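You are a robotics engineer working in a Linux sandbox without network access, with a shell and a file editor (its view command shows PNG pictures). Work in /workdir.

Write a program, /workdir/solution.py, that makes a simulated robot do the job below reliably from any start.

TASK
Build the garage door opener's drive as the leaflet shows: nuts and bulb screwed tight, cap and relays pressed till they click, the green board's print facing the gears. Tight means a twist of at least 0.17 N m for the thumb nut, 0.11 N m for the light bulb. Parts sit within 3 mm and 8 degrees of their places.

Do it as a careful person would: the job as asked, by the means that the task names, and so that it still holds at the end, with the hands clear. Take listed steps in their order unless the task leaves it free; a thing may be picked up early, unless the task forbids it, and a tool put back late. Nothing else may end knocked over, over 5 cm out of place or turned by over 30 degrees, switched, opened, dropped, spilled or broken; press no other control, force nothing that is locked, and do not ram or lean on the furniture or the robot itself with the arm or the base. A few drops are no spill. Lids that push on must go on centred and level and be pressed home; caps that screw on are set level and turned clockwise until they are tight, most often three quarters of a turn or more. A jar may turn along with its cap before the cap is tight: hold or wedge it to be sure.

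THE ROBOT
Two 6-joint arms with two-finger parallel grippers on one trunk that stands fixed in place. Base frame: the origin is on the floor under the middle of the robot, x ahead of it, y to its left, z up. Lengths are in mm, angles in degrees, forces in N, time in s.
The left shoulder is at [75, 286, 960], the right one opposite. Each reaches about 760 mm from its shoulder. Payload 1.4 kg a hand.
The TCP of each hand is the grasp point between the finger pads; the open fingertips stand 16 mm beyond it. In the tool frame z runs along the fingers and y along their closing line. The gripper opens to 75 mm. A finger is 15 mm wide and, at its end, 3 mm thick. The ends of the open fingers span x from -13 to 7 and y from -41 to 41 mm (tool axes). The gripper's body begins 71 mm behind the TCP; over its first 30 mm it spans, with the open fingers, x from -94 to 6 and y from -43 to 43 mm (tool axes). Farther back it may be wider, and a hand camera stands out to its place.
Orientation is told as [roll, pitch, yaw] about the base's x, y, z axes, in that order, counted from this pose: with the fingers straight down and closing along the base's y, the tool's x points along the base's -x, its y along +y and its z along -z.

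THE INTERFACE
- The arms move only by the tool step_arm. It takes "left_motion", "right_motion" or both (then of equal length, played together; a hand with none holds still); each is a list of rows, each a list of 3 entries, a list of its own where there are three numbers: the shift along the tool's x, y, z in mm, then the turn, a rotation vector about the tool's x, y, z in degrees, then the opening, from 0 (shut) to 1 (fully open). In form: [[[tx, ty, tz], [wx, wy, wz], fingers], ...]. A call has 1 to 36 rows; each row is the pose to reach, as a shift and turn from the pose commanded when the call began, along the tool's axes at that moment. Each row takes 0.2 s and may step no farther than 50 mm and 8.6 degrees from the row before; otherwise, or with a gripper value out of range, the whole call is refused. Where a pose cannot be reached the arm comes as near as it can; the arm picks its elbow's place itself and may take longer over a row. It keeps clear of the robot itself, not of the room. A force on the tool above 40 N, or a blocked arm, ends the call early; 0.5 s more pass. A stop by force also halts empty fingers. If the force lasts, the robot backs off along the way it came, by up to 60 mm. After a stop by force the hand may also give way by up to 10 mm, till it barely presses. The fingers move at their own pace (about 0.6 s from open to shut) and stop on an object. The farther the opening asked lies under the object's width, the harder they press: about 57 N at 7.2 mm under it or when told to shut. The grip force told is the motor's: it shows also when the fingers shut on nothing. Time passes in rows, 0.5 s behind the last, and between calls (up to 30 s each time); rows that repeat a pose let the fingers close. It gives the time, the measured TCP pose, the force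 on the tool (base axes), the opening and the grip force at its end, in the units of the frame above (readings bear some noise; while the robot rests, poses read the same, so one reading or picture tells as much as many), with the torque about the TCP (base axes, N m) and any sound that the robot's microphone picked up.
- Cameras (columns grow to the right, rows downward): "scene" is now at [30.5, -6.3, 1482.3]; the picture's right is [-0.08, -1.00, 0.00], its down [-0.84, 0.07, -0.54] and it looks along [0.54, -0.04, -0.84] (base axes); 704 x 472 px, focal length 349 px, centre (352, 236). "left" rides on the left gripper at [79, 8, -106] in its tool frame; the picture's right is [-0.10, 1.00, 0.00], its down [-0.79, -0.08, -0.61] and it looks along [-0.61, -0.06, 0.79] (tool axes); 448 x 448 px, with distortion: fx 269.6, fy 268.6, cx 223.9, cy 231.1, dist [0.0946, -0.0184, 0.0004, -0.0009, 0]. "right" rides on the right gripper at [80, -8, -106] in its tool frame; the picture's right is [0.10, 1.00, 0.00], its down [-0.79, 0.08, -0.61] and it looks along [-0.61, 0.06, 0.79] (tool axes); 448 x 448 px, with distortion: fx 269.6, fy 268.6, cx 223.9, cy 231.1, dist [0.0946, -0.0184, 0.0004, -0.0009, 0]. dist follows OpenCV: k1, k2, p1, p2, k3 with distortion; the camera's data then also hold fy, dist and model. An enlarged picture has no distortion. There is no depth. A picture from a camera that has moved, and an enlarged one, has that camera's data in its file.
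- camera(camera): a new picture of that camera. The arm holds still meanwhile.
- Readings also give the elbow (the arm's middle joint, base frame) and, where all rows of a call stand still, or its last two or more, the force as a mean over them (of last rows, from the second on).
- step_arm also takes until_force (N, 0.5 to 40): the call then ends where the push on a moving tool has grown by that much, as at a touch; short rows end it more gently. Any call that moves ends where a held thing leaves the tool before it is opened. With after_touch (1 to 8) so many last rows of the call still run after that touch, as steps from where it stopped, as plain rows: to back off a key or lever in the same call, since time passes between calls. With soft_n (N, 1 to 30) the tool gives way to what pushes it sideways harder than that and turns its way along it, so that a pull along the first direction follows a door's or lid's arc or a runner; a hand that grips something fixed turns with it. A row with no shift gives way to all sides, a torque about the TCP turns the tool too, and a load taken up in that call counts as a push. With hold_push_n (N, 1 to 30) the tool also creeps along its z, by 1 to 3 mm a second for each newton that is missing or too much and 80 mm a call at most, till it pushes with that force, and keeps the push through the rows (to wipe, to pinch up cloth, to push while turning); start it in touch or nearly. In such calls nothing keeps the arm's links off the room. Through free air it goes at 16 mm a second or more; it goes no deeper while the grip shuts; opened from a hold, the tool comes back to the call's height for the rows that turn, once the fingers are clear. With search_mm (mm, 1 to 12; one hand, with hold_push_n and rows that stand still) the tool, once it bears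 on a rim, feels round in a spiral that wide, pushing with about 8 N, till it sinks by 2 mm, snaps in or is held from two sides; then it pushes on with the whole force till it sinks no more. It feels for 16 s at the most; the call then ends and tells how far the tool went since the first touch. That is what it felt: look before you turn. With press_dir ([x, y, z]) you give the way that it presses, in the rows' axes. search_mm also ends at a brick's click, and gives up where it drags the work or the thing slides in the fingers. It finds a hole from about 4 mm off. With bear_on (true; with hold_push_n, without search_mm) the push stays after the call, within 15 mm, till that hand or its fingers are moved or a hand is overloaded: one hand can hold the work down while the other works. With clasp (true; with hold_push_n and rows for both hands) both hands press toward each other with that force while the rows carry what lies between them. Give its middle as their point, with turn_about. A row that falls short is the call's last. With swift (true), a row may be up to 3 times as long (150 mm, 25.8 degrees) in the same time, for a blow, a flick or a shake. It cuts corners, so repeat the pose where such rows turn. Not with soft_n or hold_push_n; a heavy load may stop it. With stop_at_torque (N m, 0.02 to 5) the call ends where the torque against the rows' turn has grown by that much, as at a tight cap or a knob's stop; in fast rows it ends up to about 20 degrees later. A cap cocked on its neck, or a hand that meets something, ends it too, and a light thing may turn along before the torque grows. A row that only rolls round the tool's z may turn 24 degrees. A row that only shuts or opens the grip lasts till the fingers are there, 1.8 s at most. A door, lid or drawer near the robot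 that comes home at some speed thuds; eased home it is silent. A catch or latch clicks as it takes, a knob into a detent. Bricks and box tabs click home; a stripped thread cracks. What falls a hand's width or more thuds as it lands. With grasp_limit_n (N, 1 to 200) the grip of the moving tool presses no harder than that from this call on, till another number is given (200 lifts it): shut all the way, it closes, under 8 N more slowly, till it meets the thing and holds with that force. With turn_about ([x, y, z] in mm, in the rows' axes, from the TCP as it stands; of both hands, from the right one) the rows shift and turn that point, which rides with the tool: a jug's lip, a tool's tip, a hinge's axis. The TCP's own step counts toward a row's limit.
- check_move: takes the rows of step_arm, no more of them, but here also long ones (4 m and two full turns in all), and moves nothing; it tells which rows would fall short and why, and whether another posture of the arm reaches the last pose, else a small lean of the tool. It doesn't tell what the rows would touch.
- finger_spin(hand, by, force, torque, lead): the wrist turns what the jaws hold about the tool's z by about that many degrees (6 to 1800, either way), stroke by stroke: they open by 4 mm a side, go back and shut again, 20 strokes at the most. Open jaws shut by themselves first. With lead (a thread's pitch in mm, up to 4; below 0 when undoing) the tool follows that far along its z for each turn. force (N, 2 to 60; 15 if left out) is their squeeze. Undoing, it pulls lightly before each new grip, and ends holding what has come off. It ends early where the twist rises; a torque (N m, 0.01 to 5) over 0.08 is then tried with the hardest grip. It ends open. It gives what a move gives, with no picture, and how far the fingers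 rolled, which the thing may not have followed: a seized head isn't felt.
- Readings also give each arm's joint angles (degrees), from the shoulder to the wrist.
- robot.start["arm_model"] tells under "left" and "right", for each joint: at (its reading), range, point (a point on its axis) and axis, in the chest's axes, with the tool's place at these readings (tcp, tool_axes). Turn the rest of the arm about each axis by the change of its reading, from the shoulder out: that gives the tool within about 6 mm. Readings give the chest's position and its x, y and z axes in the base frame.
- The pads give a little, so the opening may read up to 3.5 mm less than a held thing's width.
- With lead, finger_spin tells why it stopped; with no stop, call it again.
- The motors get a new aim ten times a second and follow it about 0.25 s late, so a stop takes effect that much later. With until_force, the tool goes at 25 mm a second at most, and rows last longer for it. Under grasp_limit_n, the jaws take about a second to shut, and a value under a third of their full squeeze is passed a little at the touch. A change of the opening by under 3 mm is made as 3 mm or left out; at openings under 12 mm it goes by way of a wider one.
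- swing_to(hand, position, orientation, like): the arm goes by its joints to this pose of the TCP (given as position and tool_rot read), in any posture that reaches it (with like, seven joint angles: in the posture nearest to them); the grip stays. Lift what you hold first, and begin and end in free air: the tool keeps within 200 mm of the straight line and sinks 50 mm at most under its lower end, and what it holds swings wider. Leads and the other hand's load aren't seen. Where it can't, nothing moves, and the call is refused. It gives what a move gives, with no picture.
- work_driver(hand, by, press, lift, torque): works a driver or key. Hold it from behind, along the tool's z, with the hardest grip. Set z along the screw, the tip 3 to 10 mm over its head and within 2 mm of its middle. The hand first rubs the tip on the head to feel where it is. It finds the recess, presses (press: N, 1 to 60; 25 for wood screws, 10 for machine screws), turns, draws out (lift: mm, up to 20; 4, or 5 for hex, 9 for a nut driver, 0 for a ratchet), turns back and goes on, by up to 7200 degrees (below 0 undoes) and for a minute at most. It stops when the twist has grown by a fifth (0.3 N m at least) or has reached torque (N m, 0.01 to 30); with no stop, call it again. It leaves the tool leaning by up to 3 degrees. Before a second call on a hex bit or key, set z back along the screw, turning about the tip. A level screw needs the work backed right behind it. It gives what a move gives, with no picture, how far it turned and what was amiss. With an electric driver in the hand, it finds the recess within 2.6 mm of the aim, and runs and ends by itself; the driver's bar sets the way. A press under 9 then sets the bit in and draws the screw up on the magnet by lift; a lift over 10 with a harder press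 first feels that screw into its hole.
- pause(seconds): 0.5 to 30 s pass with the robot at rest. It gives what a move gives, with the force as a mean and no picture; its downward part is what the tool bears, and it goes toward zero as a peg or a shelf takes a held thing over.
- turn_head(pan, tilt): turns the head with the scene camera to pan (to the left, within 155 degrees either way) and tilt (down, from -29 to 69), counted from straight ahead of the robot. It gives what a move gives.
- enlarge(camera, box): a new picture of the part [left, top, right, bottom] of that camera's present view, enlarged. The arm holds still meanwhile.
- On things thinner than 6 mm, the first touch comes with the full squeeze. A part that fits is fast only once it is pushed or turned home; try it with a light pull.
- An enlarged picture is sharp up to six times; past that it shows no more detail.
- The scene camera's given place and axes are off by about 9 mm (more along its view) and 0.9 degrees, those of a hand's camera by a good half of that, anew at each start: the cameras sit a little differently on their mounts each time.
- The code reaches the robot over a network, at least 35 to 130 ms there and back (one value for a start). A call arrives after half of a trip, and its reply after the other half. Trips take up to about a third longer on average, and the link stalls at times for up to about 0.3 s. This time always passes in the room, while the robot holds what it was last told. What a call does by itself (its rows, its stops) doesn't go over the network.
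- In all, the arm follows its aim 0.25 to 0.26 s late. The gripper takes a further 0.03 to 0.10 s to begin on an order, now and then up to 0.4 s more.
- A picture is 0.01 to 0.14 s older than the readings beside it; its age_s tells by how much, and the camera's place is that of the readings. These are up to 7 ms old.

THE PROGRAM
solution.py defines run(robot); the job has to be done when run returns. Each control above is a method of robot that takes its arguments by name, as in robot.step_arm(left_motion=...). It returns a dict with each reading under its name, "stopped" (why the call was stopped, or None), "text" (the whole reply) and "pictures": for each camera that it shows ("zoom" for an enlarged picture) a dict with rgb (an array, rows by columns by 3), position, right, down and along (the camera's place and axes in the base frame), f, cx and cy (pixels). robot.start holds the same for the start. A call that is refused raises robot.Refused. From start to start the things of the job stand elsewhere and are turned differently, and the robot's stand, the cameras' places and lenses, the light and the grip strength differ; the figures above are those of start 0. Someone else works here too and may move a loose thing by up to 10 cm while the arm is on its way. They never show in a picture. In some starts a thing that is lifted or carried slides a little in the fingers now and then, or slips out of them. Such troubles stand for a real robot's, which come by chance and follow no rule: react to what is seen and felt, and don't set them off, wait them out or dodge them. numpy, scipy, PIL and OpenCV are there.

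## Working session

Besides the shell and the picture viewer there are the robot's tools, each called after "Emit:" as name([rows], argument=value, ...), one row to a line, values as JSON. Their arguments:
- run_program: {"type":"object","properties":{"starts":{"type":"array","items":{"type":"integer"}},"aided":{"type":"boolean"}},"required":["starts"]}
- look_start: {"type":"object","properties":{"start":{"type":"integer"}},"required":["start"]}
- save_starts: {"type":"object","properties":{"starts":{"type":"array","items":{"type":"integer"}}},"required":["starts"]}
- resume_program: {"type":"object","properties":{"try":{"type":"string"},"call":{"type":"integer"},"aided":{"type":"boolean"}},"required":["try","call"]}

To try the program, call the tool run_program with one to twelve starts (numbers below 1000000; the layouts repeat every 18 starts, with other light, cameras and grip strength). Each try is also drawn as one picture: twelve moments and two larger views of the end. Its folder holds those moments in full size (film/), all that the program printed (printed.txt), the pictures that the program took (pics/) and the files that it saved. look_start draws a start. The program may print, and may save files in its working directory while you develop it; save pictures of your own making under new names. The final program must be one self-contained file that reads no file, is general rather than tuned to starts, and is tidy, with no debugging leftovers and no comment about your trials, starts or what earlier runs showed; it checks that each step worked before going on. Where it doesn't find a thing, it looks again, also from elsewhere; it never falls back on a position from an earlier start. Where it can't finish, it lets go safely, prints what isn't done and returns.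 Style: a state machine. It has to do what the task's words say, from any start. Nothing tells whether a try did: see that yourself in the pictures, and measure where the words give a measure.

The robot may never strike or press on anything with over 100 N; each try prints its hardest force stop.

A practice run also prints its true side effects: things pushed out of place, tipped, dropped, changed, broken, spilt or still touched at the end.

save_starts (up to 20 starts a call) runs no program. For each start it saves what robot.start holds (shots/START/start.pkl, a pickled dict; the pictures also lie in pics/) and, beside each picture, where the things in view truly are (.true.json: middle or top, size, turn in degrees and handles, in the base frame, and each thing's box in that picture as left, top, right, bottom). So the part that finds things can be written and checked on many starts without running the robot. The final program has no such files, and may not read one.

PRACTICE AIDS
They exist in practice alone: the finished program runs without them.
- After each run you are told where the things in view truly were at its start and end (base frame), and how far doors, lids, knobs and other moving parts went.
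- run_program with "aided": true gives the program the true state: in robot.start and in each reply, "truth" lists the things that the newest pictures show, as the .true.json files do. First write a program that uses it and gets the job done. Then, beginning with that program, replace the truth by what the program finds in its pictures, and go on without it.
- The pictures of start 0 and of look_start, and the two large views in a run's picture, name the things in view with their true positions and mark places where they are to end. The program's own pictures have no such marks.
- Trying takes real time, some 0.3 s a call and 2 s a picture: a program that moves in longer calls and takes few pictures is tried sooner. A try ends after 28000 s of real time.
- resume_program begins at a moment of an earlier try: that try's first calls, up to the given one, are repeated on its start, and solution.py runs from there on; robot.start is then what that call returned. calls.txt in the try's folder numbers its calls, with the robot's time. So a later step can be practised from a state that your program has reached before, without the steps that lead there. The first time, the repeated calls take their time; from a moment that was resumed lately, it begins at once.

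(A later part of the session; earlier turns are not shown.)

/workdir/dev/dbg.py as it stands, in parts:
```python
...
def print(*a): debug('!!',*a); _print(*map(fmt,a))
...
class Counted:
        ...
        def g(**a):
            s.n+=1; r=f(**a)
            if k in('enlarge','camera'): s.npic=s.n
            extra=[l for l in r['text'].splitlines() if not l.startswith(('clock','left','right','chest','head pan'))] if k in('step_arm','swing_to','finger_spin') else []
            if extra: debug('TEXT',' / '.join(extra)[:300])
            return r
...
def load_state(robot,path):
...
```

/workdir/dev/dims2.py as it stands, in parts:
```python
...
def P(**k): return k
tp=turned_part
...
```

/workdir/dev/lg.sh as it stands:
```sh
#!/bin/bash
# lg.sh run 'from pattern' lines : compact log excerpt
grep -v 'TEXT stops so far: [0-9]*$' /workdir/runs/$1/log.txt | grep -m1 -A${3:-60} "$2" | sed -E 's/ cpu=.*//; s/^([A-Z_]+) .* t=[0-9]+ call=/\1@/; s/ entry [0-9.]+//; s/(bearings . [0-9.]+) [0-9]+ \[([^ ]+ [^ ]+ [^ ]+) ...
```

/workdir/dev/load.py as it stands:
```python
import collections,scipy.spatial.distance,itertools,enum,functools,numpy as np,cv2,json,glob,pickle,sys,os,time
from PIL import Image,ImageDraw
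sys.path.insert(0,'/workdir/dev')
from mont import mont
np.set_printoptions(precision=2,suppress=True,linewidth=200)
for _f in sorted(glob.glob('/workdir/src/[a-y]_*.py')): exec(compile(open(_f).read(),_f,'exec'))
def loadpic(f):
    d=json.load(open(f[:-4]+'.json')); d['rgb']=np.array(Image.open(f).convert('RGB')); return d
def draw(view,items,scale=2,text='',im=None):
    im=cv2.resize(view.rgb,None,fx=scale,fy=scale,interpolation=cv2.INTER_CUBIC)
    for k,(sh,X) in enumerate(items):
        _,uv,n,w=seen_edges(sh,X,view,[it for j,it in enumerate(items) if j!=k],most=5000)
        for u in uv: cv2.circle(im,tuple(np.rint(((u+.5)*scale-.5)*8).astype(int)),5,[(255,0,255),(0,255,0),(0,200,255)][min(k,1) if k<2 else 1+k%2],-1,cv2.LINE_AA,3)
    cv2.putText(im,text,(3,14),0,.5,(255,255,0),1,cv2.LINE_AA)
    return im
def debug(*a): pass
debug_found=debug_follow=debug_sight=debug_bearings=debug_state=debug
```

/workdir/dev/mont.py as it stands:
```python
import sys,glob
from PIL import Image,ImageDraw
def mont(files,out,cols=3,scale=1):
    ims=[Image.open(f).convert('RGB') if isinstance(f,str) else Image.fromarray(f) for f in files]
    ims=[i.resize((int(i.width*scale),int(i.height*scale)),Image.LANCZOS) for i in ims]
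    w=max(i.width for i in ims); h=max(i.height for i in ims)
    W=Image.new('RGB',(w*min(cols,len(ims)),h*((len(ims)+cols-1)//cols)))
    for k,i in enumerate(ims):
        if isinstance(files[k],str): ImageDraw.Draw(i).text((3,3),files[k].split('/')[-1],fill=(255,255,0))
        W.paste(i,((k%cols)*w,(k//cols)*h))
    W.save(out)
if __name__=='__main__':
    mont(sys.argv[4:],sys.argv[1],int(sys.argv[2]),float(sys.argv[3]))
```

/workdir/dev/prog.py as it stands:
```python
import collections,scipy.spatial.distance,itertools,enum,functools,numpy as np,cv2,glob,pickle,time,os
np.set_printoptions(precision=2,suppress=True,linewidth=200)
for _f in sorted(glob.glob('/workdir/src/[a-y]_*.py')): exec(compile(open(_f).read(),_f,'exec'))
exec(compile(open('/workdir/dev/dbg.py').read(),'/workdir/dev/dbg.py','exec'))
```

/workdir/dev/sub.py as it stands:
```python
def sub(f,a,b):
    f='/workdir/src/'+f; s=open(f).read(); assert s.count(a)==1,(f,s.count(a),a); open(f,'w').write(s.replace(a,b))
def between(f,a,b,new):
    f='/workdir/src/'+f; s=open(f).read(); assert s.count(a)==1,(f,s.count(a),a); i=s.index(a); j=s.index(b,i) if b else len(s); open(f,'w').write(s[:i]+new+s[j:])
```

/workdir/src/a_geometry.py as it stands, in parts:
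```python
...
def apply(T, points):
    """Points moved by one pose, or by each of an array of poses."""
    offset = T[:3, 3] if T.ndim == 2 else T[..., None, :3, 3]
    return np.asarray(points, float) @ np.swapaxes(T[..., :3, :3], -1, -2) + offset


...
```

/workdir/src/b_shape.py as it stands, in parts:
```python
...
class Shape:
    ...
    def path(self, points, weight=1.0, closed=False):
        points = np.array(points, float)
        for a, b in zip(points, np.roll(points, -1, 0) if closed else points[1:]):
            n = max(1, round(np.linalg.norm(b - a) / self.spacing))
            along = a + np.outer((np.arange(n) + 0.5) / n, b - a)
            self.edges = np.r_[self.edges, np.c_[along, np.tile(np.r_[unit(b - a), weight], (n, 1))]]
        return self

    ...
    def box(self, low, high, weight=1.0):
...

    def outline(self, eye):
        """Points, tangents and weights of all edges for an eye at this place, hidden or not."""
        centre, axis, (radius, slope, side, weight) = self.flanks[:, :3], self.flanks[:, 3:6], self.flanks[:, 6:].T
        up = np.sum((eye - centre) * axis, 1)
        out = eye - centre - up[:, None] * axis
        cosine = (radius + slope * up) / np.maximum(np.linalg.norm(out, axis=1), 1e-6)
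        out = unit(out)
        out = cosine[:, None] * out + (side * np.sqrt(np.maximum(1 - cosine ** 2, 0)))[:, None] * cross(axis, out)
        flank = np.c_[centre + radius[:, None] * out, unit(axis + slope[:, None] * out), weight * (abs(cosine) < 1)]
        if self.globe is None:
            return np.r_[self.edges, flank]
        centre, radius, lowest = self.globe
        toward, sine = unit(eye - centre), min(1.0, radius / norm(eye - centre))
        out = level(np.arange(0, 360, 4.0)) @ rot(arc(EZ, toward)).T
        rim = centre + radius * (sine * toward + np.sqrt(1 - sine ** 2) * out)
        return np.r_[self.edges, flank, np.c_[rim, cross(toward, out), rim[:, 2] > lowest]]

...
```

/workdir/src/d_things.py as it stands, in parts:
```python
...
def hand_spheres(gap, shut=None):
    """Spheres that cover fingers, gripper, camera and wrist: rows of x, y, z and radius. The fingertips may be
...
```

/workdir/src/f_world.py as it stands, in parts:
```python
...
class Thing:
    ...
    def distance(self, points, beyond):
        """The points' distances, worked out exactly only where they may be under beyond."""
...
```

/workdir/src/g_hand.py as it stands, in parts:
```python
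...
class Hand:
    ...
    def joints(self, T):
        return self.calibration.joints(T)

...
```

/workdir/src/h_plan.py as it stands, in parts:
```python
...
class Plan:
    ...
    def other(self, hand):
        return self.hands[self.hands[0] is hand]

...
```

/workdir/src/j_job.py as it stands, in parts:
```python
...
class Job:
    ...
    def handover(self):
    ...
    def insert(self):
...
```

View /tmp/m.png

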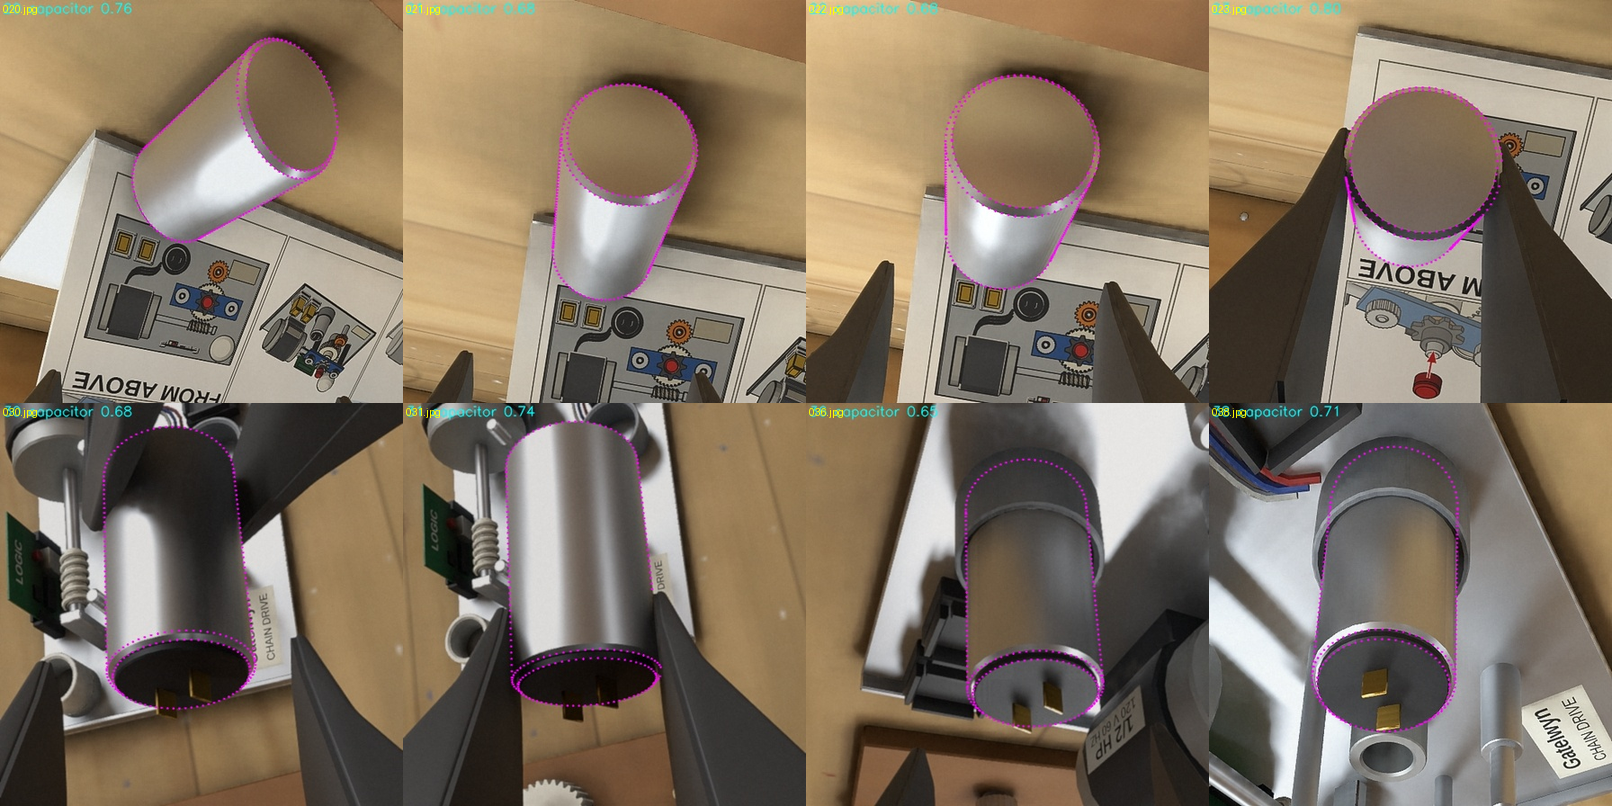

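```bash
cd /workdir; dev/lg.sh 013_start109 '^LOCATE board' 66 | cut -c1-900; echo; dev/lg.sh 013_start116 '^LOCATE board' 48 | cut -c1-900
```

```text
LOCATE@52 | chassis 0.76 [0.00 0.00 -0.00 -0.00 0.00 0.00] 
STUDY@55 | #9 sight r 0.67 308 [-0.4 3.2 0.8] turn 0.20 
APPROACH@58 | #10 sight r 0.68 323 [-1.7 -3.8 -3.2] turn 2.90 | pick right 21.88 lean -50 width 1.60 16 seat 1006.84 tilt 2.67 [562.6 -146.2 782.9] | #11 sight r 0.61 280 [-0.1 2.1 2.6] turn 1.80 
GRASP@64 | reached [-2.5 -1.5 1.0] | closed 0.70 1.60 [-2.7 -1.0 1.2] 
INSPECT@69 | #12 sight r 0.75 126 [0.1 0.8 -7.4] turn 7.30 | seat cost 1003.69 0.00 held [-32.1 -0.1 56.0] [0.84 0.00 -0.54] 
HANDOVER@70 | #13 sight r 0.79 127 [0.26 0.44 -0.79] turn 1.30 | #14 sight l 0.81 234 [-0.1 -3.2 8.8] turn 1.70 | #15 sight l 0.85 254 [4.0 -0.1 0.0] turn 0.80 | reached [-0.4 0.8 1.2] | closed 0.50 1.60 [-0.8 0.7 1.2] 
INSPECT@86 | #16 sight l 0.83 142 [-2.3 -1.4 1.0] turn 8.30 | seat cost 1.19 0.00 held [-4.8 -1.3 59.8] [-0.20 0.01 -0.98] 
CARRY@87 | #17 bearings l 0.79 [-0.4 -0.4 -1.5] | #18 sight l 0.74 160 [-0.4 4.3 -0.6] turn 2.00 
INSPECT@90 | #19 sight l 0.85 180 [-0.3 -1.7 2.2] turn 7.90 | seat cost 0.38 0.00 held [2.1 -1.5 56.4] [-0.37 -0.00 -0.93] 
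CARRY@91 | #20 bearings l 0.77 [-0.16 -0.09 -0.87] | #21 sight l 0.85 177 [-0.03 0.19 0.36] turn 0.50 
INSERT@94 | #22 bearings l 0.77 [0.29 -0.28 0.18] | aligned 0 [-0.6 0.3 29.6] | lag l [-0.0 -0.2 -1.6 2.0 -0.2 -0.1] | lowered 0 [-0.4 -0.5 27.2] | lowered 1 [-0.7 -1.9 27.6] | lowered 2 [-1.0 -1.7 27.3] | lowered 3 [-1.1 -0.9 26.5] | #23 bearings l 0.77 [0.5 2.7 -0.2] | #24 sight l 0.86 177 [-0.01 0.10 0.13] turn 0.10 | aligned 1 [-1.8 0.2 29.0] [-1.4 -0.4 0.0] | lag l [-0.1 -0.6 -0.9 1.4 -0.3 -0.2] | lowered 0 [-1.0 -0.6 27.3] | lowered 1 [-0.2 -0.2 27.7] | lowered 2 [-0.6 -0.7 27.3] | lowered 3 [-0.8 -0.7 26.9] | #25 bearings l 0.77 [0.16 -0.13 0.45] | #26 sight l 0.84 139 [1.4 0.0 -0.2] turn 0.20 | aligned 2 [1.6 -1.1 31.1] [1.3 -0.7 0.0] | lowered 0 [2.5 0.7 27.1] | lowered 1 [-0.1 -0.6 25.9] | lowered 2 [-0.2 -1.3 25.0] | lowered 3 [-0.1 -1.7 24.8] | #27 bearings l 0.77 [-0.22 -0.26 -0.56] | #28 sight l 0.84 135 [0.16 -0.59 -0.48] turn 0.00 | aligned 3 [-0.5 0.6 32.5] [-0.5 1.4 0.0
RELEASE@132 
VERIFY@135 | #29 bearings l 0.77 [-0.1 -2.0 -0.1] | #30 sight l 0.84 194 [-0.8 2.3 1.7] turn 2.30 | verify 0.84 [-0.70 0.28 -0.54] [0.7 -0.6 2.3] 
NEXT@138 


LOCATE@47 | chassis 0.78 [-0.00 -0.00 0.00 -0.00 -0.00 0.01] 
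STUDY@50 | #9 sight r 0.59 326 [1.1 5.9 2.1] turn 1.10 
APPROACH@53 | #10 sight r 0.66 258 [1.5 -1.6 -0.6] turn 0.60 | pick right 1.23 lean 30 width 60.00 74.00 seat 0.73 tilt 0.92 [570.1 -354.3 798.2] | #11 sight r 0.62 268 [0.4 1.7 -0.1] turn 0.40 
GRASP@59 | reached [0.03 0.69 0.19] | closed 59.00 60.00 [0.1 0.6 1.3] 
INSPECT@63 | #12 sight r 0.70 274 [0.60 -0.09 0.28] turn 0.40 | seat cost 0.75 0.00 held [22.5 -0.1 48.4] [-0.51 0.00 -0.86] 
CARRY@64 | #13 bearings r 0.75 [0.63 0.13 -0.47] | #14 sight r 0.72 274 [-0.05 0.00 -0.01] turn 0.00 
INSERT@67 | #15 bearings r 0.74 [-0.6 1.0 -0.1] | aligned 0 [0.7 -1.3 30.3] | lowered 0 [-0.5 1.7 25.5] | lowered 1 [-0.9 -1.0 25.3] | lowered 2 [-0.9 -0.9 25.2] | lowered 3 [-0.7 -1.0 24.8] | #16 bearings r 0.73 [-0.2 -0.4 -1.1] | #17 sight r 0.71 274 [-0.03 0.00 -0.02] turn 0.10 | aligned 1 [-0.8 -0.7 32.2] [-1.4 -0.4 0.0] | lowered 0 [-1.6 1.5 23.2] | lowered 0 [-0.5 -0.5 14.2] | lag r [-0.2 0.3 -1.1 0.9 -0.0 -0.1] | lowered 0 [-1.1 1.6 -0.3] 
RELEASE@87 
VERIFY@90 | #18 bearings r 0.73 [0.8 -2.1 -0.2] | #19 sight r 0.66 196 [-0.62 -0.27 0.36] turn 1.30 | verify 0.66 [0.43 0.60 -0.13] [0.3 -0.1 1.4] 
NEXT@93 
LOCATE@93 | chassis 0.76 [-0.00 -0.09 0.00 -0.00 -0.00 -0.00] 
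STUDY@97 | #20 sight r 0.76 220 [-12.6 -1.3 -2.1] turn 179.80 
APPROACH@100 | #21 sight r 0.68 234 [0.2 1.5 0.3] turn 0.20 | pick right 5.39 lean -50 width 35 49 seat 3.04 tilt 89.93 [664.4 -277.9 776.3] | #22 sight r 0.68 232 [0.18 -0.46 -0.03] turn 0.10 
GRASP@106 | reached [0.32 -0.87 -0.36] | closed 33.50 35 [0.0 -1.4 -0.4] 
INSPECT@110 
```

```bash
cd /workdir; dev/lg.sh 013_start0 '^LOCATE plate' 110 | cut -c1-1100
```

```text
LOCATE@269 | chassis 0.80 [-0.01 -0.09 -0.00 0.00 0.00 0.00] 
STUDY@273 | #63 sight l 0.96 367 [-1.1 -0.3 -0.5] turn 1.00 
APPROACH@276 | #64 sight l 0.97 336 [-3.5 -0.5 0.8] turn 0.80 | pick left 23.20 lean 40 width 32 46 seat 1002.31 tilt 1.72 [476.2 310.0 757.5] | #65 sight l 0.91 391 [0.94 -0.77 -0.04] turn 0.50 
GRASP@282 | reached [0.84 0.39 0.67] | closed 31.10 32 [1.2 0.5 0.6] 
INSPECT@286 | #66 sight l 0.85 275 [-0.1 1.1 -0.2] turn 0.20 | seat cost 1001.30 0.00 held [2.1 0.0 14.6] [-0.64 0.00 -0.77] 
HANDOVER@287 | lag l [0.1 0.4 0.7 0.3 1.0 -0.1] | #67 sight l 0.83 283 [0.39 0.93 0.12] turn 0.60 | #68 sight r 0.79 285 [0.5 1.5 -1.4] turn 0.80 | #69 sight r 0.76 291 [-0.94 -0.30 0.28] turn 0.10 | lag r [0.4 -1.1 -1.1 1.2 0.2 0.5] | reached [-5.1 -2.6 -4.8] | closed 0.00 32 [-5.0 3.3 -1.8] | !! plate: the fingers did not close on the part 
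RECOVER@299 
INSPECT@303 | #70 sight l 0.83 282 [-0.19 -0.73 -0.05] turn 0.80 | seat cost 1001.29 0.00 held [2.2 0.2 14.4] [-0.64 0.00 -0.77] 
HANDOVER@304 | lag l [-0.1 0.3 0.7 0.4 1.1 0.0] | #71 sight l 0.84 282 [0.32 1.00 0.03] turn 0.60 | #72 sight r 0.79 291 [0.25 -0.05 -0.91] turn 0.70 | #73 sight r 0.77 288 [-1.1 0.1 0.4] turn 0.10 | lag r [0.5 -1.3 -0.6 0.5 0.4 0.4] | reached [-5.0 -3.3 -6.0] | closed 0.00 32 [-5.5 4.2 -3.8] | !! plate: the fingers did not close on the part 
RECOVER@316 
INSPECT@320 | #74 sight l 0.83 283 [-0.25 -0.83 -0.08] turn 0.70 | seat cost 1001.28 0.00 held [2.3 0.2 14.2] [-0.64 0.01 -0.77] 
HANDOVER@321 | lag l [0.2 0.2 0.2 0.7 1.1 -0.1] | #75 sight l 0.83 281 [0.16 0.50 0.11] turn 0.70 | #76 sight r 0.79 292 [0.7 1.5 -1.0] turn 0.60 | #77 sight r 0.76 292 [-0.79 -0.06 0.05] turn 0.10 | lag r [0.6 -1.4 -0.6 0.7 0.3 0.5] | reached [-4.2 -3.9 -5.6] | closed 0.00 32 [-3.4 4.6 -1.8] | !! plate: the fingers did not close on the part 
FINISH@333 | lag r [0.2 -0.7 1.1 -0.8 0.2 0.0] | !! not done: plate, upper bushing, first thumb nut, second thumb nut, sprocket, cap, board, capacitor, first relay, second relay,  
NEXT@342 
FINISH@342 | !! the drive is built 
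```

```bash
cd /workdir/dev; python mont.py /tmp/m.png 4 0.9 ../runs/013_start0/dbg/0{66,68,69}.jpg ../runs/013_start109/dbg/0{10,11,12,15,24}.jpg
```

```text
(no output)
```

View /tmp/m.png

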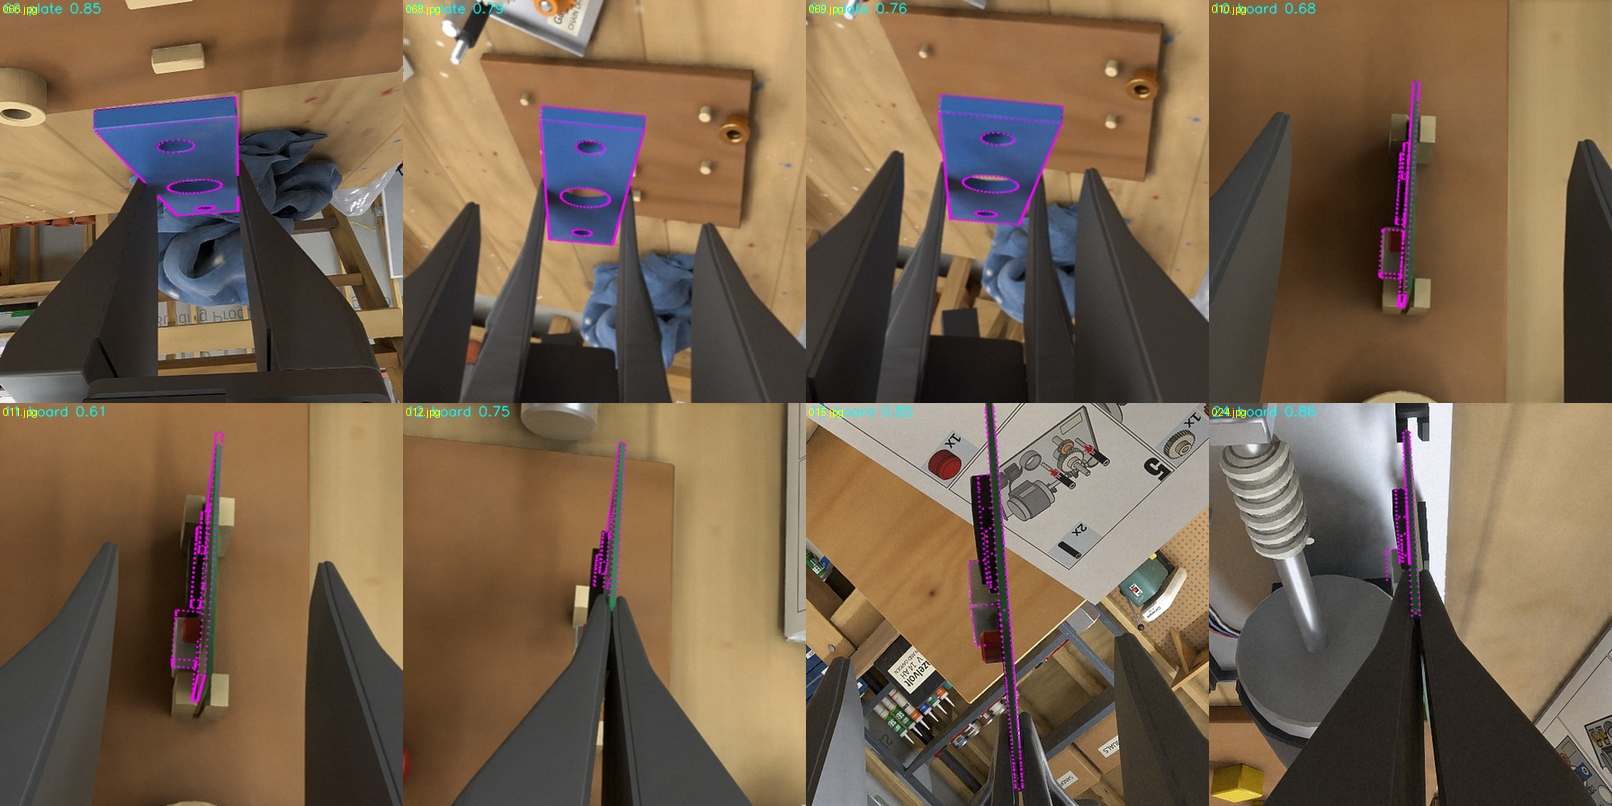

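```bash
cd /workdir/dev; cat > ld.py <<'E'
import os,sys
os.makedirs('/tmp/w',exist_ok=True); sys.path.insert(0,'/workdir/dev'); os.chdir('/tmp/w')
from prog import *
from mont import mont
class _R:
    start=None; Refused=RuntimeError
def state(run,call):
    job,st=load_state(Counted(_R()),f'/workdir/runs/{run}/st/{call}.pkl'); return job
def dbgp(run,n): return pickle.load(open(f'/workdir/runs/{run}/dbg/{n:03d}.pkl','rb'))
E
export OMP_NUM_THREADS=1; python - <<'E'
from ld import *
import builtins; print=builtins.print
j=state('013_start0',303); g=j.hand; t=j.plan.other(g)
print(inv(g.held.X)); h=j.plan.handover(g,inv(g.held.X),j.width); print(h.cost,h.width); print(h.G); print(h.giving)
a=hand_spheres(32);b=hand_spheres(41)
D=scipy.spatial.distance.cdist(apply(inv(g.held.X),a[:,:3]),apply(h.G,b[:,:3]))-a[:,3:]-b[:,3]
i,k=np.unravel_index(D.argmin(),D.shape); print(D.min(),a[i],b[k])
T=h.giving@g.held.X@h.G; print(T, t.joints(T), g.joints(h.giving), t.sag)
E
ls /workdir/runs/013_start0/film; sed -n 294,299p /workdir/runs/013_start0/calls.txt
```

```text
[[-0.77 -0.    0.64 -6.79]
 [-0.01  1.   -0.01 -0.15]
 [-0.64 -0.01 -0.77 12.23]
 [ 0.    0.    0.    1.  ]]
8.89289329762484 32
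[[ 0.77 -0.   -0.64 48.17]
 [-0.   -1.    0.   -0.  ]
 [-0.64  0.   -0.77 11.57]
 [ 0.    0.    0.    1.  ]]
[[  0.32   0.94  -0.06 400.73]
 [  0.56  -0.24  -0.79   7.43]
 [ -0.77   0.22  -0.6  995.05]
 [  0.     0.     0.     1.  ]]
7.371857220923459 [-76. -40. -88.  22.] [-76.  40. -88.  22.]
[[  -0.12   -0.94    0.31  385.1 ]
 [  -0.88    0.24    0.41  -44.23]
 [  -0.46   -0.23   -0.86 1005.46]
 [   0.      0.      0.      1.  ]] [-37.15  10.77  88.32  51.07  99.47  33.76] [ 29.45  20.04  85.66  47.54  44.76 -70.95] [ 0.03 -0.1   0.12 -0.08 -0.    0.02]
00_0s.png
01_23s.png
02_58s.png
03_83s.png
04_110s.png
05_145s.png
06_175s.png
07_220s.png
08_275s.png
09_344s.png
10_429s.png
11_511s.png
294 431.4 s step_arm
295 431.5 s enlarge
296 432.6 s step_arm
297 434.4 s step_arm
298 435.2 s step_arm
299 436.3 s step_arm
```

```bash
cd /workdir; for s in 3 0 4 13; do echo -n "$s: "; awk '/^INSERT/{printf "%s:",$2} /aligned/{printf "A"} /lowered [1-9]/{printf "s"} /^RELEASE/{printf " "} /verify/{printf "v "}' runs/013_start$s/log.txt; echo; done; dev/lg.sh 013_start3 '^CARRY first thumb' 14; dev/lg.sh 013_start13 '^LOCATE upper' 45 | cut -c1-700
```

```text
3: lower:A v shaft:A v limit:A v drive:A v first:A v second:A v plate:As v upper:Asss v first:A v 
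0: lower:A v shaft:A v limit:As v drive:Asss v first:As v second:A v 
4: lower:As v shaft:A v limit:As v drive:A v first:A v second:A v plate:A v upper:Ass v first:A v 
13: lower:A v shaft:A v limit:A v drive:A v first:A v second:A v plate:As v upper:As v first:A v 

CARRY@351 | lag r [-0.2 -0.8 1.9 -0.7 0.0 0.1] | #85 bearings r 0.89 [1.7 -0.5 -1.2] | #86 sight r 0.71 132 [-2.0 -1.1 0.6] turn 0.20 
INSERT@355 | #87 bearings r 0.87 [-0.71 0.64 0.07] | aligned 0 [-1.7 0.8 18.5] | lowered 0 [-0.0 0.1 6.8] 
START_THREAD@361 | started -14.00 [-1.6 1.4 6.3] [33.9 35.8 5.0 -7.7 9.0 -3.3] 
RELEASE@362 
VERIFY@365 | #88 bearings r 0.86 [2.4 -0.3 -0.2] | #89 bearings r 0.86 [2.4 -0.3 -0.2] | !! first thumb nut: the chassis is not to be seen 

LOCATE@280 | chassis 0.76 [-0.01 -0.03 -0.00 0.00 -0.00 0.01] 
STUDY@284 | #73 sight l 0.76 215 [0.6 0.8 -1.5] turn 0.40 
APPROACH@287 | #74 sight l 0.75 223 [-2.8 1.4 0.5] turn 0.20 | pick left 27.13 lean 170 width 19 33 seat 1001.00 tilt 179.38 [377.6 266.5 753.6] | #75 sight l 0.01 219 [-4.3 0.3 -1.8] turn 0.70 | !! upper bushing: the part is no longer where it was 
RECOVER@293 
LOCATE@294 | gone bushing 0.99 | chassis 0.76 [-0.01 -0.03 -0.00 0.00 -0.00 0.01] | found bushing [1.2 0.0] [389.1 354.3 762.2] 
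STUDY@299 | #76 sight l 0.80 232 [0.70 0.81 -0.37] turn 0.50 
APPROACH@302 | #77 sight l 0.62 225 [-1.1 1.1 -0.2] turn 0.10 | pick left 27.11 lean 170 width 19 33 seat 1001.00 tilt 179.49 [388.7 355.0 753.6] | #78 sight l 0.62 218 [-0.15 -0.16 -0.27] turn 0.30 
GRASP@308 | reached [-0.62 -0.24 -0.64] | closed 17.60 19 [-0.74 -0.24 0.04] 
INSPECT@312 | #79 sight l 0.71 155 [-0.21 0.20 0.42] turn 0.00 | seat cost 1023.58 0.00 held [0.4 0.1 6.5] [-0.17 -0.00 0.98] 
HANDOVER@313 | #80 sight l 0.71 155 [0.04 -0.22 0.07] turn 0.10 | #81 sight r 0.79 186 [1.2 -0.9 -8.8] turn 0.80 | #82 sight r 0.85 184 [0.76 0.24 0.59] turn 0.20 | reached [0.50 -0.75 0.47] | closed 24.20 26 [-0.05 -0.04 0.91] 
INSPECT@327 | #83 sight r 0.81 192 [-0.57 -0.04 0.43] turn 0.30 | seat cost 12.98 8.00 held [12.0 -0.1 21.9] [-0.64 -0.00 -0.77] 
CARRY@328 | #84 bearings r 0.71 [2.3 -1.8 -0.2] | #85 sight r 0.84 193 [0.18 0.15 -0.04] turn 0.40 
INSERT@331 | #86 bearings r 0.72 [0.25 -0.55 -0.14] | aligned 0 [-0.4 1.0 48.5] | lowered 0 [0.0 -1.7 37.8] | lowered 0 [-1.2 0.7 14.4] | lag r [0.1 -0.3 -0.9 1.4 -0.1 -0.0] | lowered 0 [0.6 -1.2 12.5] | lowered 1 [0.3 -2.6 4.6] 
```

```bash
cd /workdir; grep '^NEXT\|!!' runs/013_start109/log.txt | cut -c1-90;  dev/lg.sh 013_start109 '^LOCATE first relay' 80 | cut -c1-420; dev/lg.sh 013_start109 '^LOCATE bulb' 60 | cut -c1-420
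```

```text
NEXT  t=80 call=52 cpu=36
NEXT board t=202 call=138 cpu=47
   !! capacitor: the part does not go in
   !! capacitor: the part does not go in
   !! capacitor: the part does not go in
   !! not done: capacitor, first relay, second relay, bulb
NEXT capacitor t=694 call=443 cpu=93
NEXT first relay t=788 call=504 cpu=115
NEXT second relay t=917 call=598 cpu=121

LOCATE@443 | gone thumb nut 0.66 | gone capacitor 0.33 | chassis 0.74 [0.03 0.02 -0.00 0.00 0.00 0.01] | found thumb nut [0.4 0.6 0.3 0.5 0.4 0.7 1.2 0.0] [389.8 -114.1 754.4] 
STUDY@449 | #86 sight r 0.69 189 [0.0 -2.9 0.1] turn 3.40 | label [2.1 3.7 7.1 13.3] 
APPROACH@452 | #87 sight r 0.75 150 [-5.7 0.1 -0.4] turn 3.50 | pick right 16.42 lean -90 width 26 40 seat 1000.50 tilt 92.04 [451.8 -232.3 764.6] | #88 sight r 0.69 151 [-0.2 1.8 0.5] turn 0.90 
GRASP@458 | reached [0.96 -0.13 0.42] | closed 25.20 26 [0.90 -0.75 0.86] 
INSPECT@462 | #89 sight r 0.72 146 [0.1 -1.1 -4.5] turn 0.90 | seat cost 1007.66 0.00 held [-9.3 -0.2 12.6] [1.00 0.01 0.01] 
HANDOVER@463 | #90 sight r 0.68 137 [-1.0 0.1 0.5] turn 4.40 | #91 sight l 0.64 140 [-2.6 -5.4 6.5] turn 2.20 | #92 sight l 0.60 165 [-0.34 0.85 -0.04] turn 2.50 | reached [-0.45 0.07 0.26] | closed 19.60 20 [-0.4 0.6 1.1] 
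INSPECT@477 | #93 sight l 0.73 139 [1.9 -0.8 0.4] turn 4.40 | seat cost 0.02 0.00 held [-0.3 1.0 32.4] [-0.07 -0.04 -1.00] 
CARRY@478 | #94 bearings l 0.79 [1.6 1.4 -0.8] | #95 sight l 0.78 134 [-1.0 -0.2 1.6] turn 0.50 
INSERT@481 | #96 bearings l 0.80 [0.24 -0.08 -0.17] | aligned 0 [1.7 -1.4 11.3] | lowered 0 [5.0 -1.6 5.7] | #97 bearings l 0.79 [0.04 0.30 -0.57] | #98 sight l 0.65 133 [1.2 -0.0 -2.1] turn 0.90 | aligned 1 [-1.6 0.3 6.9] [-1.4 -0.4 0.0] | lowered 0 [1.4 -3.1 3.1] | lowered 1 [1.2 -0.6 3.5] | lowered 2 [1.6 1.2 -0.8] 
PRESS@495 | press 7 [1.8 1.2 -2.3]  [-2.3, 1.6, 5.2] | press 12 [1.0 1.2 -3.3]  [1.2, -0.3, 11.3] | TEXT heard: snap | press 17 [0.5 1.0 -4.7] heard: snap [0.5, 1.2, 15.8] 
RELEASE@498 
VERIFY@501 | #99 bearings l 0.78 [-0.43 -0.41 -0.24] | #100 sight l 0.83 121 [0.08 -0.08 -0.69] turn 4.20 | verify 0.83 [0.0 -1.1 -0.5] [0.1 -0.6 4.3] 
NEXT@504 
LOCATE@504 | chassis 0.73 [0.02 0.01 -0.00 0.00 0.00 0.01] 
STUDY@508 | #101 sight r 0.64 190 [8.6 5.5 -19.4] turn 90.30 | label [0.10 0.11 0.12 0.13] | #102 sight r 0.55 189 [-7.0 -6.7 18.9] turn 94.10 | label [0.5 1.3 2.2 22.7] 
APPROACH@514 | #103 sight r 0.78 190 [-2.8 -0.7 -1.2] turn 3.90 | pick right 19.99 lean 90 width 26 40 seat 1000.50 tilt 88.19 [445.2 -134.1 764.2] | #104 sight r 0.82 190 [0.1 1.3 -1.8] turn 0.60 
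GRASP@520 | reached [-0.25 0.70 -0.67] | closed 25.00 26 [-0.25 0.70 -0.67] 
INSPECT@524 | #105 sight r 0.76 108 [1.4 1.7 -0.7] turn 0.40 | seat cost 1006.55 0.00 held [4.7 0.6 10.6] [-1.00 -0.00 -0.01] 
HANDOVER@525 | #106 sight r 0.69 106 [0.92 -0.17 -0.22] turn 0.40 | #107 sight l 0.74 101 [0.7 -5.6 1.3] turn 1.40 | #108 sight l 0.77 110 [0.73 -0.66 -0.45] turn 2.40 | reached [-0.3 0.7 1.1] | closed 19.10 20 [-0.07 -0.42 0.76] 
INSPECT@540 | #109 sight l 0.64 131 [0.42 0.54 -0.18] turn 7.60 | seat cost 0.40 0.00 held [6.8 0.5 35.0] [-0.22 -0.01 -0.98] 
CARRY@541 | #110 bearings l 0.77 [0.17 0.38 -0.47] | #111 sight l 0.63 131 [0.07 -0.08 0.01] turn 1.10 
INSERT@544 

LOCATE@598 | chassis 0.72 [0.02 0.01 -0.00 0.00 0.00 0.00] 
STUDY@602 | #121 sight r 0.63 139 [2.1 1.1 -4.8] turn 0.20 
APPROACH@605 | #122 sight r 0.73 127 [1.8 -1.7 -2.5] turn 0.30 | pick right 12.90 lean 120 width 45.00 59.00 seat 1000.00 tilt 78.73 [649.2 -227.6 763.2] | #123 sight r 0.65 134 [-0.50 -0.03 -0.05] turn 0.20 
GRASP@611 | reached [2.9 0.5 1.0] | closed 42.70 45.00 [4.6 0.1 2.1] 
INSPECT@616 | #124 sight r 0.71 144 [0.07 -0.08 -0.40] turn 0.60 | seat cost 1011.82 0.00 held [41.0 -0.3 -19.5] [-0.86 0.01 0.51] 
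HANDOVER@617 | #125 sight r 0.65 144 [0.09 0.40 -0.31] turn 0.60 | #126 sight l 0.77 74 [0.5 -2.6 0.4] turn 0.00 | #127 sight l 0.69 71 [-0.50 -0.45 -0.12] turn 0.00 | reached [-0.70 0.57 0.11] | closed 43.60 45.00 [-0.2 0.5 2.3] 
INSPECT@632 | #128 sight l 0.58 131 [-0.5 1.1 -0.0] turn 0.30 | seat cost 0.00 0.00 held [0.6 0.4 58.9] [-0.00 -0.01 -1.00] 
CARRY@633 | #129 bearings l 0.72 [2.0 -1.7 1.9] | #130 sight l 0.63 131 [0.03 -0.26 0.08] turn 0.10 
INSERT@636 | #131 bearings l 0.69 [0.1 1.5 -0.0] | aligned 0 [0.7 0.3 21.8] | lowered 0 [-0.1 -0.8 11.1] | lag l [-0.1 -0.5 -1.4 2.0 -0.1 -0.1] | lowered 0 [0.3 0.7 8.5] | LATE 
```

```bash
cd /workdir/dev; python mont.py /tmp/m.png 5 0.72 ../runs/013_start109/dbg/{086,089,092,093,100,101,102,104,109,111}.jpg
```

```text
(no output)
```

View /tmp/m.png

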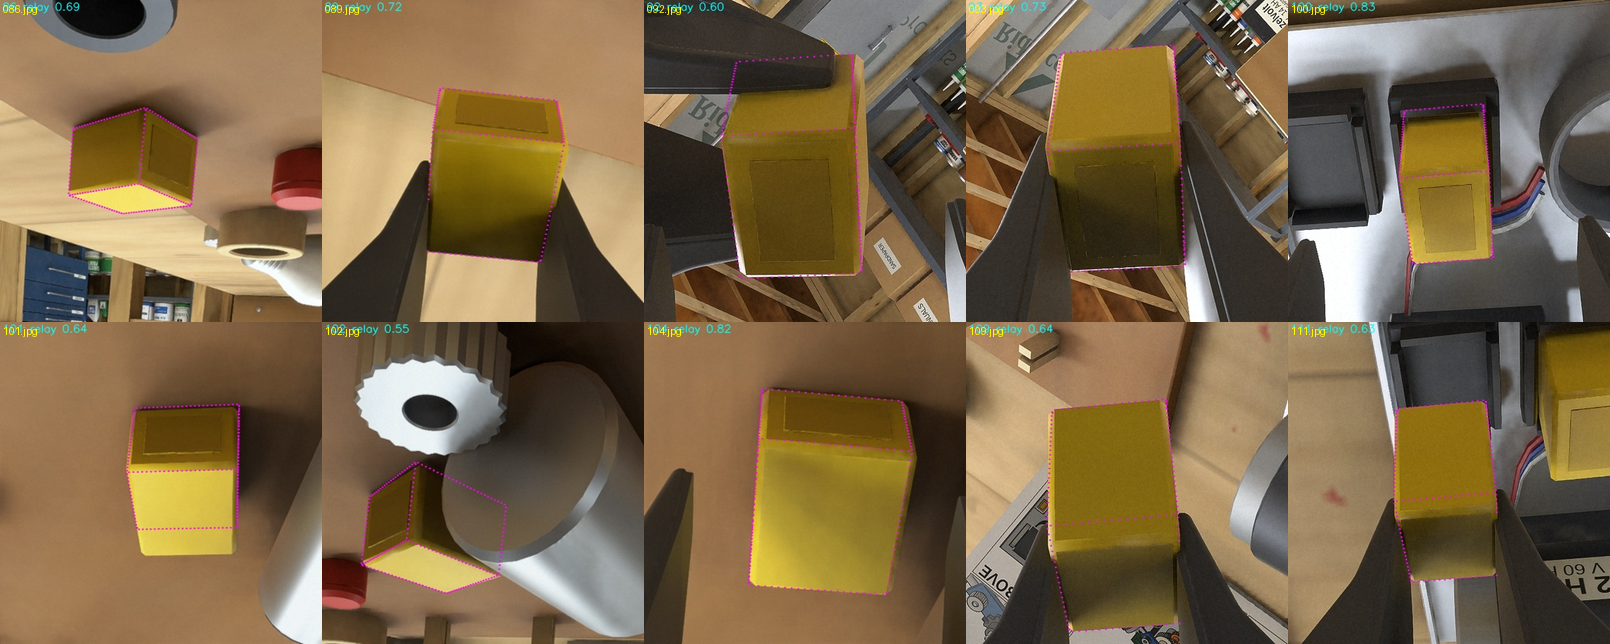

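```bash
cd /workdir/dev; cat obs.py; sed -n 1,40p dims2.py
```

```text
from load import *
def records(run,pred=lambda d:'kind' in d):
    r=f'/workdir/runs/{run}'; calls=[int(l.split()[0]) for l in open(r+'/calls.txt') if 'enlarge' in l]; P=sorted(glob.glob(r+'/pics/*_zoom.png'),key=lambda p:int(os.path.basename(p).split('_')[0]))
    pic=dict(zip(calls[::-1],P[::-1])); out=[]
    for f in sorted(glob.glob(r+'/dbg/*.pkl')):
        d=pickle.load(open(f,'rb'))
        if pred(d): d['f']=f; d['n']=int(os.path.basename(f)[:-4]); d['png']=pic.get(d['pic']); d['run']=run; out.append(d)
    return out
def view_of(d):
    if 'jpg' in d: p=dict(d['cam'],rgb=cv2.imdecode(d['jpg'],1))
    else: p=loadpic(d['png'])
    v=View(p,steady=d.get('steady',False)); v.T=d['T']; return v
KIND={k.name:k for k in KINDS}
from seen import *
from bundle import bundle
def P(**k): return k
tp=turned_part
M={
'spacer':(P(r=7.95,b=4.4,H=70),lambda p:tp([(p['r'],0,1),(p['r'],p['H'],1)],4.4,[(p['b'],0),(p['b'],p['H'])]),'r b H'),
'capacitor':(P(R=17.4,h=58.9,r=16.1,H=60.4),lambda p:tp([(p['R'],0,1),(p['R'],p['h'],.7),(p['r'],p['h']+.01,0),(p['r'],p['H'],1)]),'R h r H'),
'relay':(P(a=10,b=13,H=30),lambda p:Shape().box((-p['a'],-p['b'],0),(p['a'],p['b'],p['H'])),'a b H'),
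'bulb':(P(r0=9.3,h0=3,r=12.2,h1=22,r2=13,r3=16,c=53,R=22.6),lambda p:tp([(p['r0'],0,.7),(p['r'],p['h0'],.4),(p['r'],p['h1'],.7),(p['r2'],p['h1']+1,0),(p['r3'],32,0),(p['R']*.866,p['c']-p['R']/2,0)],spacing=1.5).ball(p['c'],p['R'],-30),'r0 h0 r h1 r2 r3 c R'),
}
if __name__=='__main__':
  runs=[r for r in sys.argv[1:] if 'start' in r]; V=sum((with_seat(r) for r in runs),[]); R=sum((records(r) for r in runs),[]); ims=[]
  for k in [a for a in sys.argv[1:] if 'start' not in a]:
    par,make,free=M[k]; kind=KIND[k]
    A=[d for d in V if d['kind']==k and d['score']>.45 and norm((d['X']-d['seat'])[:2,3])<7 and angle(d['X'][:3,2],EZ)<5][:12]
    L=[d for d in R if d['kind']==k and d['score']>.52 and (d['held'] or k!='bulb')]; L=L[::max(1,len(L)//12)]
    obs=[[view_of(d),d['X'],[(finger_solids(d['gap']),d['tool'])]] for d in L]
    for d in A:
        pr=pose(turns(2,heading(d['X'][:3,0])),np.r_[d['seat'][:2,3],d['X'][2,3]]); obs.append([view_of(d),d['X'],[(finger_solids(d['gap']),d['tool']),(CHASSIS,d['C'])],pr,spread((.3,.3,20),(1,1,10))])
    print(k,len(L),len(A),end=': '); sc=bundle(make,par,obs,free.split(),(12,10,7,7,5,5,4,3,3),verbose=False); print('   ',np.median(sc).round(2),'foot',np.array([apply(inv(d['C']),o[1][:3,3])[2] for o,d in zip(obs[len(L):],A)]).round(1))
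    if k=='bulb': ims+=[draw(o[0],[(make(par),o[1])],1) for o in obs[:len(L)][:4]+obs[-1:]]
  if ims: mont(ims,'/tmp/m.png',5,.7)
```

```bash
cd /workdir/dev; df -h /workdir | tail -1; export OMP_NUM_THREADS=1; python - <<'E'
from sub import *
sub('b_shape.py',"    def outline(self, eye):",'''    def bevelled_box(self, low, high, bevel):
        for k, inset in enumerate(bevel * (1 - np.eye(3))):
            self.box(low + inset, high - inset, 0)
            for face in (low[k], high[k]):
                corners = np.where([(0, 0), (0, 1), (1, 1), (1, 0)], np.delete(high, k) - bevel, np.delete(low, k) + bevel)
                self.path(np.insert(corners, k, face, 1), 0.7, closed=True)
        return self

    def outline(self, eye):''')
s=open('dims2.py').read()
s=s.replace("""'relay':(P(a=10,b=13,H=30),lambda p:Shape().box((-p['a'],-p['b'],0),(p['a'],p['b'],p['H'])),'a b H'),""","""'relay':(P(a=10.1,b=13.1,H=30,v=1.3),lambda p:Shape().bevelled_box((-p['a'],-p['b'],0),(p['a'],p['b'],p['H']),p['v']),'b H v'),""")
s=s.replace("""'capacitor':(P(R=17.4,h=58.9,r=16.1,H=60.4),lambda p:tp([(p['R'],0,1),(p['R'],p['h'],.7),(p['r'],p['h']+.01,0),(p['r'],p['H'],1)]),'R h r H'),""","""'capacitor':(P(R=17.2,h=58.2,r=16.1,H=59.9,c=1.5),lambda p:tp([(p['R']-p['c'],0,1),(p['R'],p['c'],1),(p['R'],p['h'],.7),(p['r'],p['h']+.01,0),(p['r'],p['H'],1)]),'R h r H c'),""")
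s=s.replace("if k=='bulb': ims+=","if True: ims+=")
s=s.replace("obs[:len(L)][:4]+obs[-1:]","obs[:len(L)][:8]+obs[-2:]")
open('dims2.py','w').write(s)
E
python dims2.py 013_start109 013_start116 012_start109 012_start116 relay
```

```text
/dev/vda        252G  9.1G   73G  12% /
relay 13 12: b=13.06, H=30.11, v=1.20
    0.69 foot [15.4 15.2 15.9 15.1 15.7 14.9 15.7 15.4 19.2 25.4 15.2 15.5]
```

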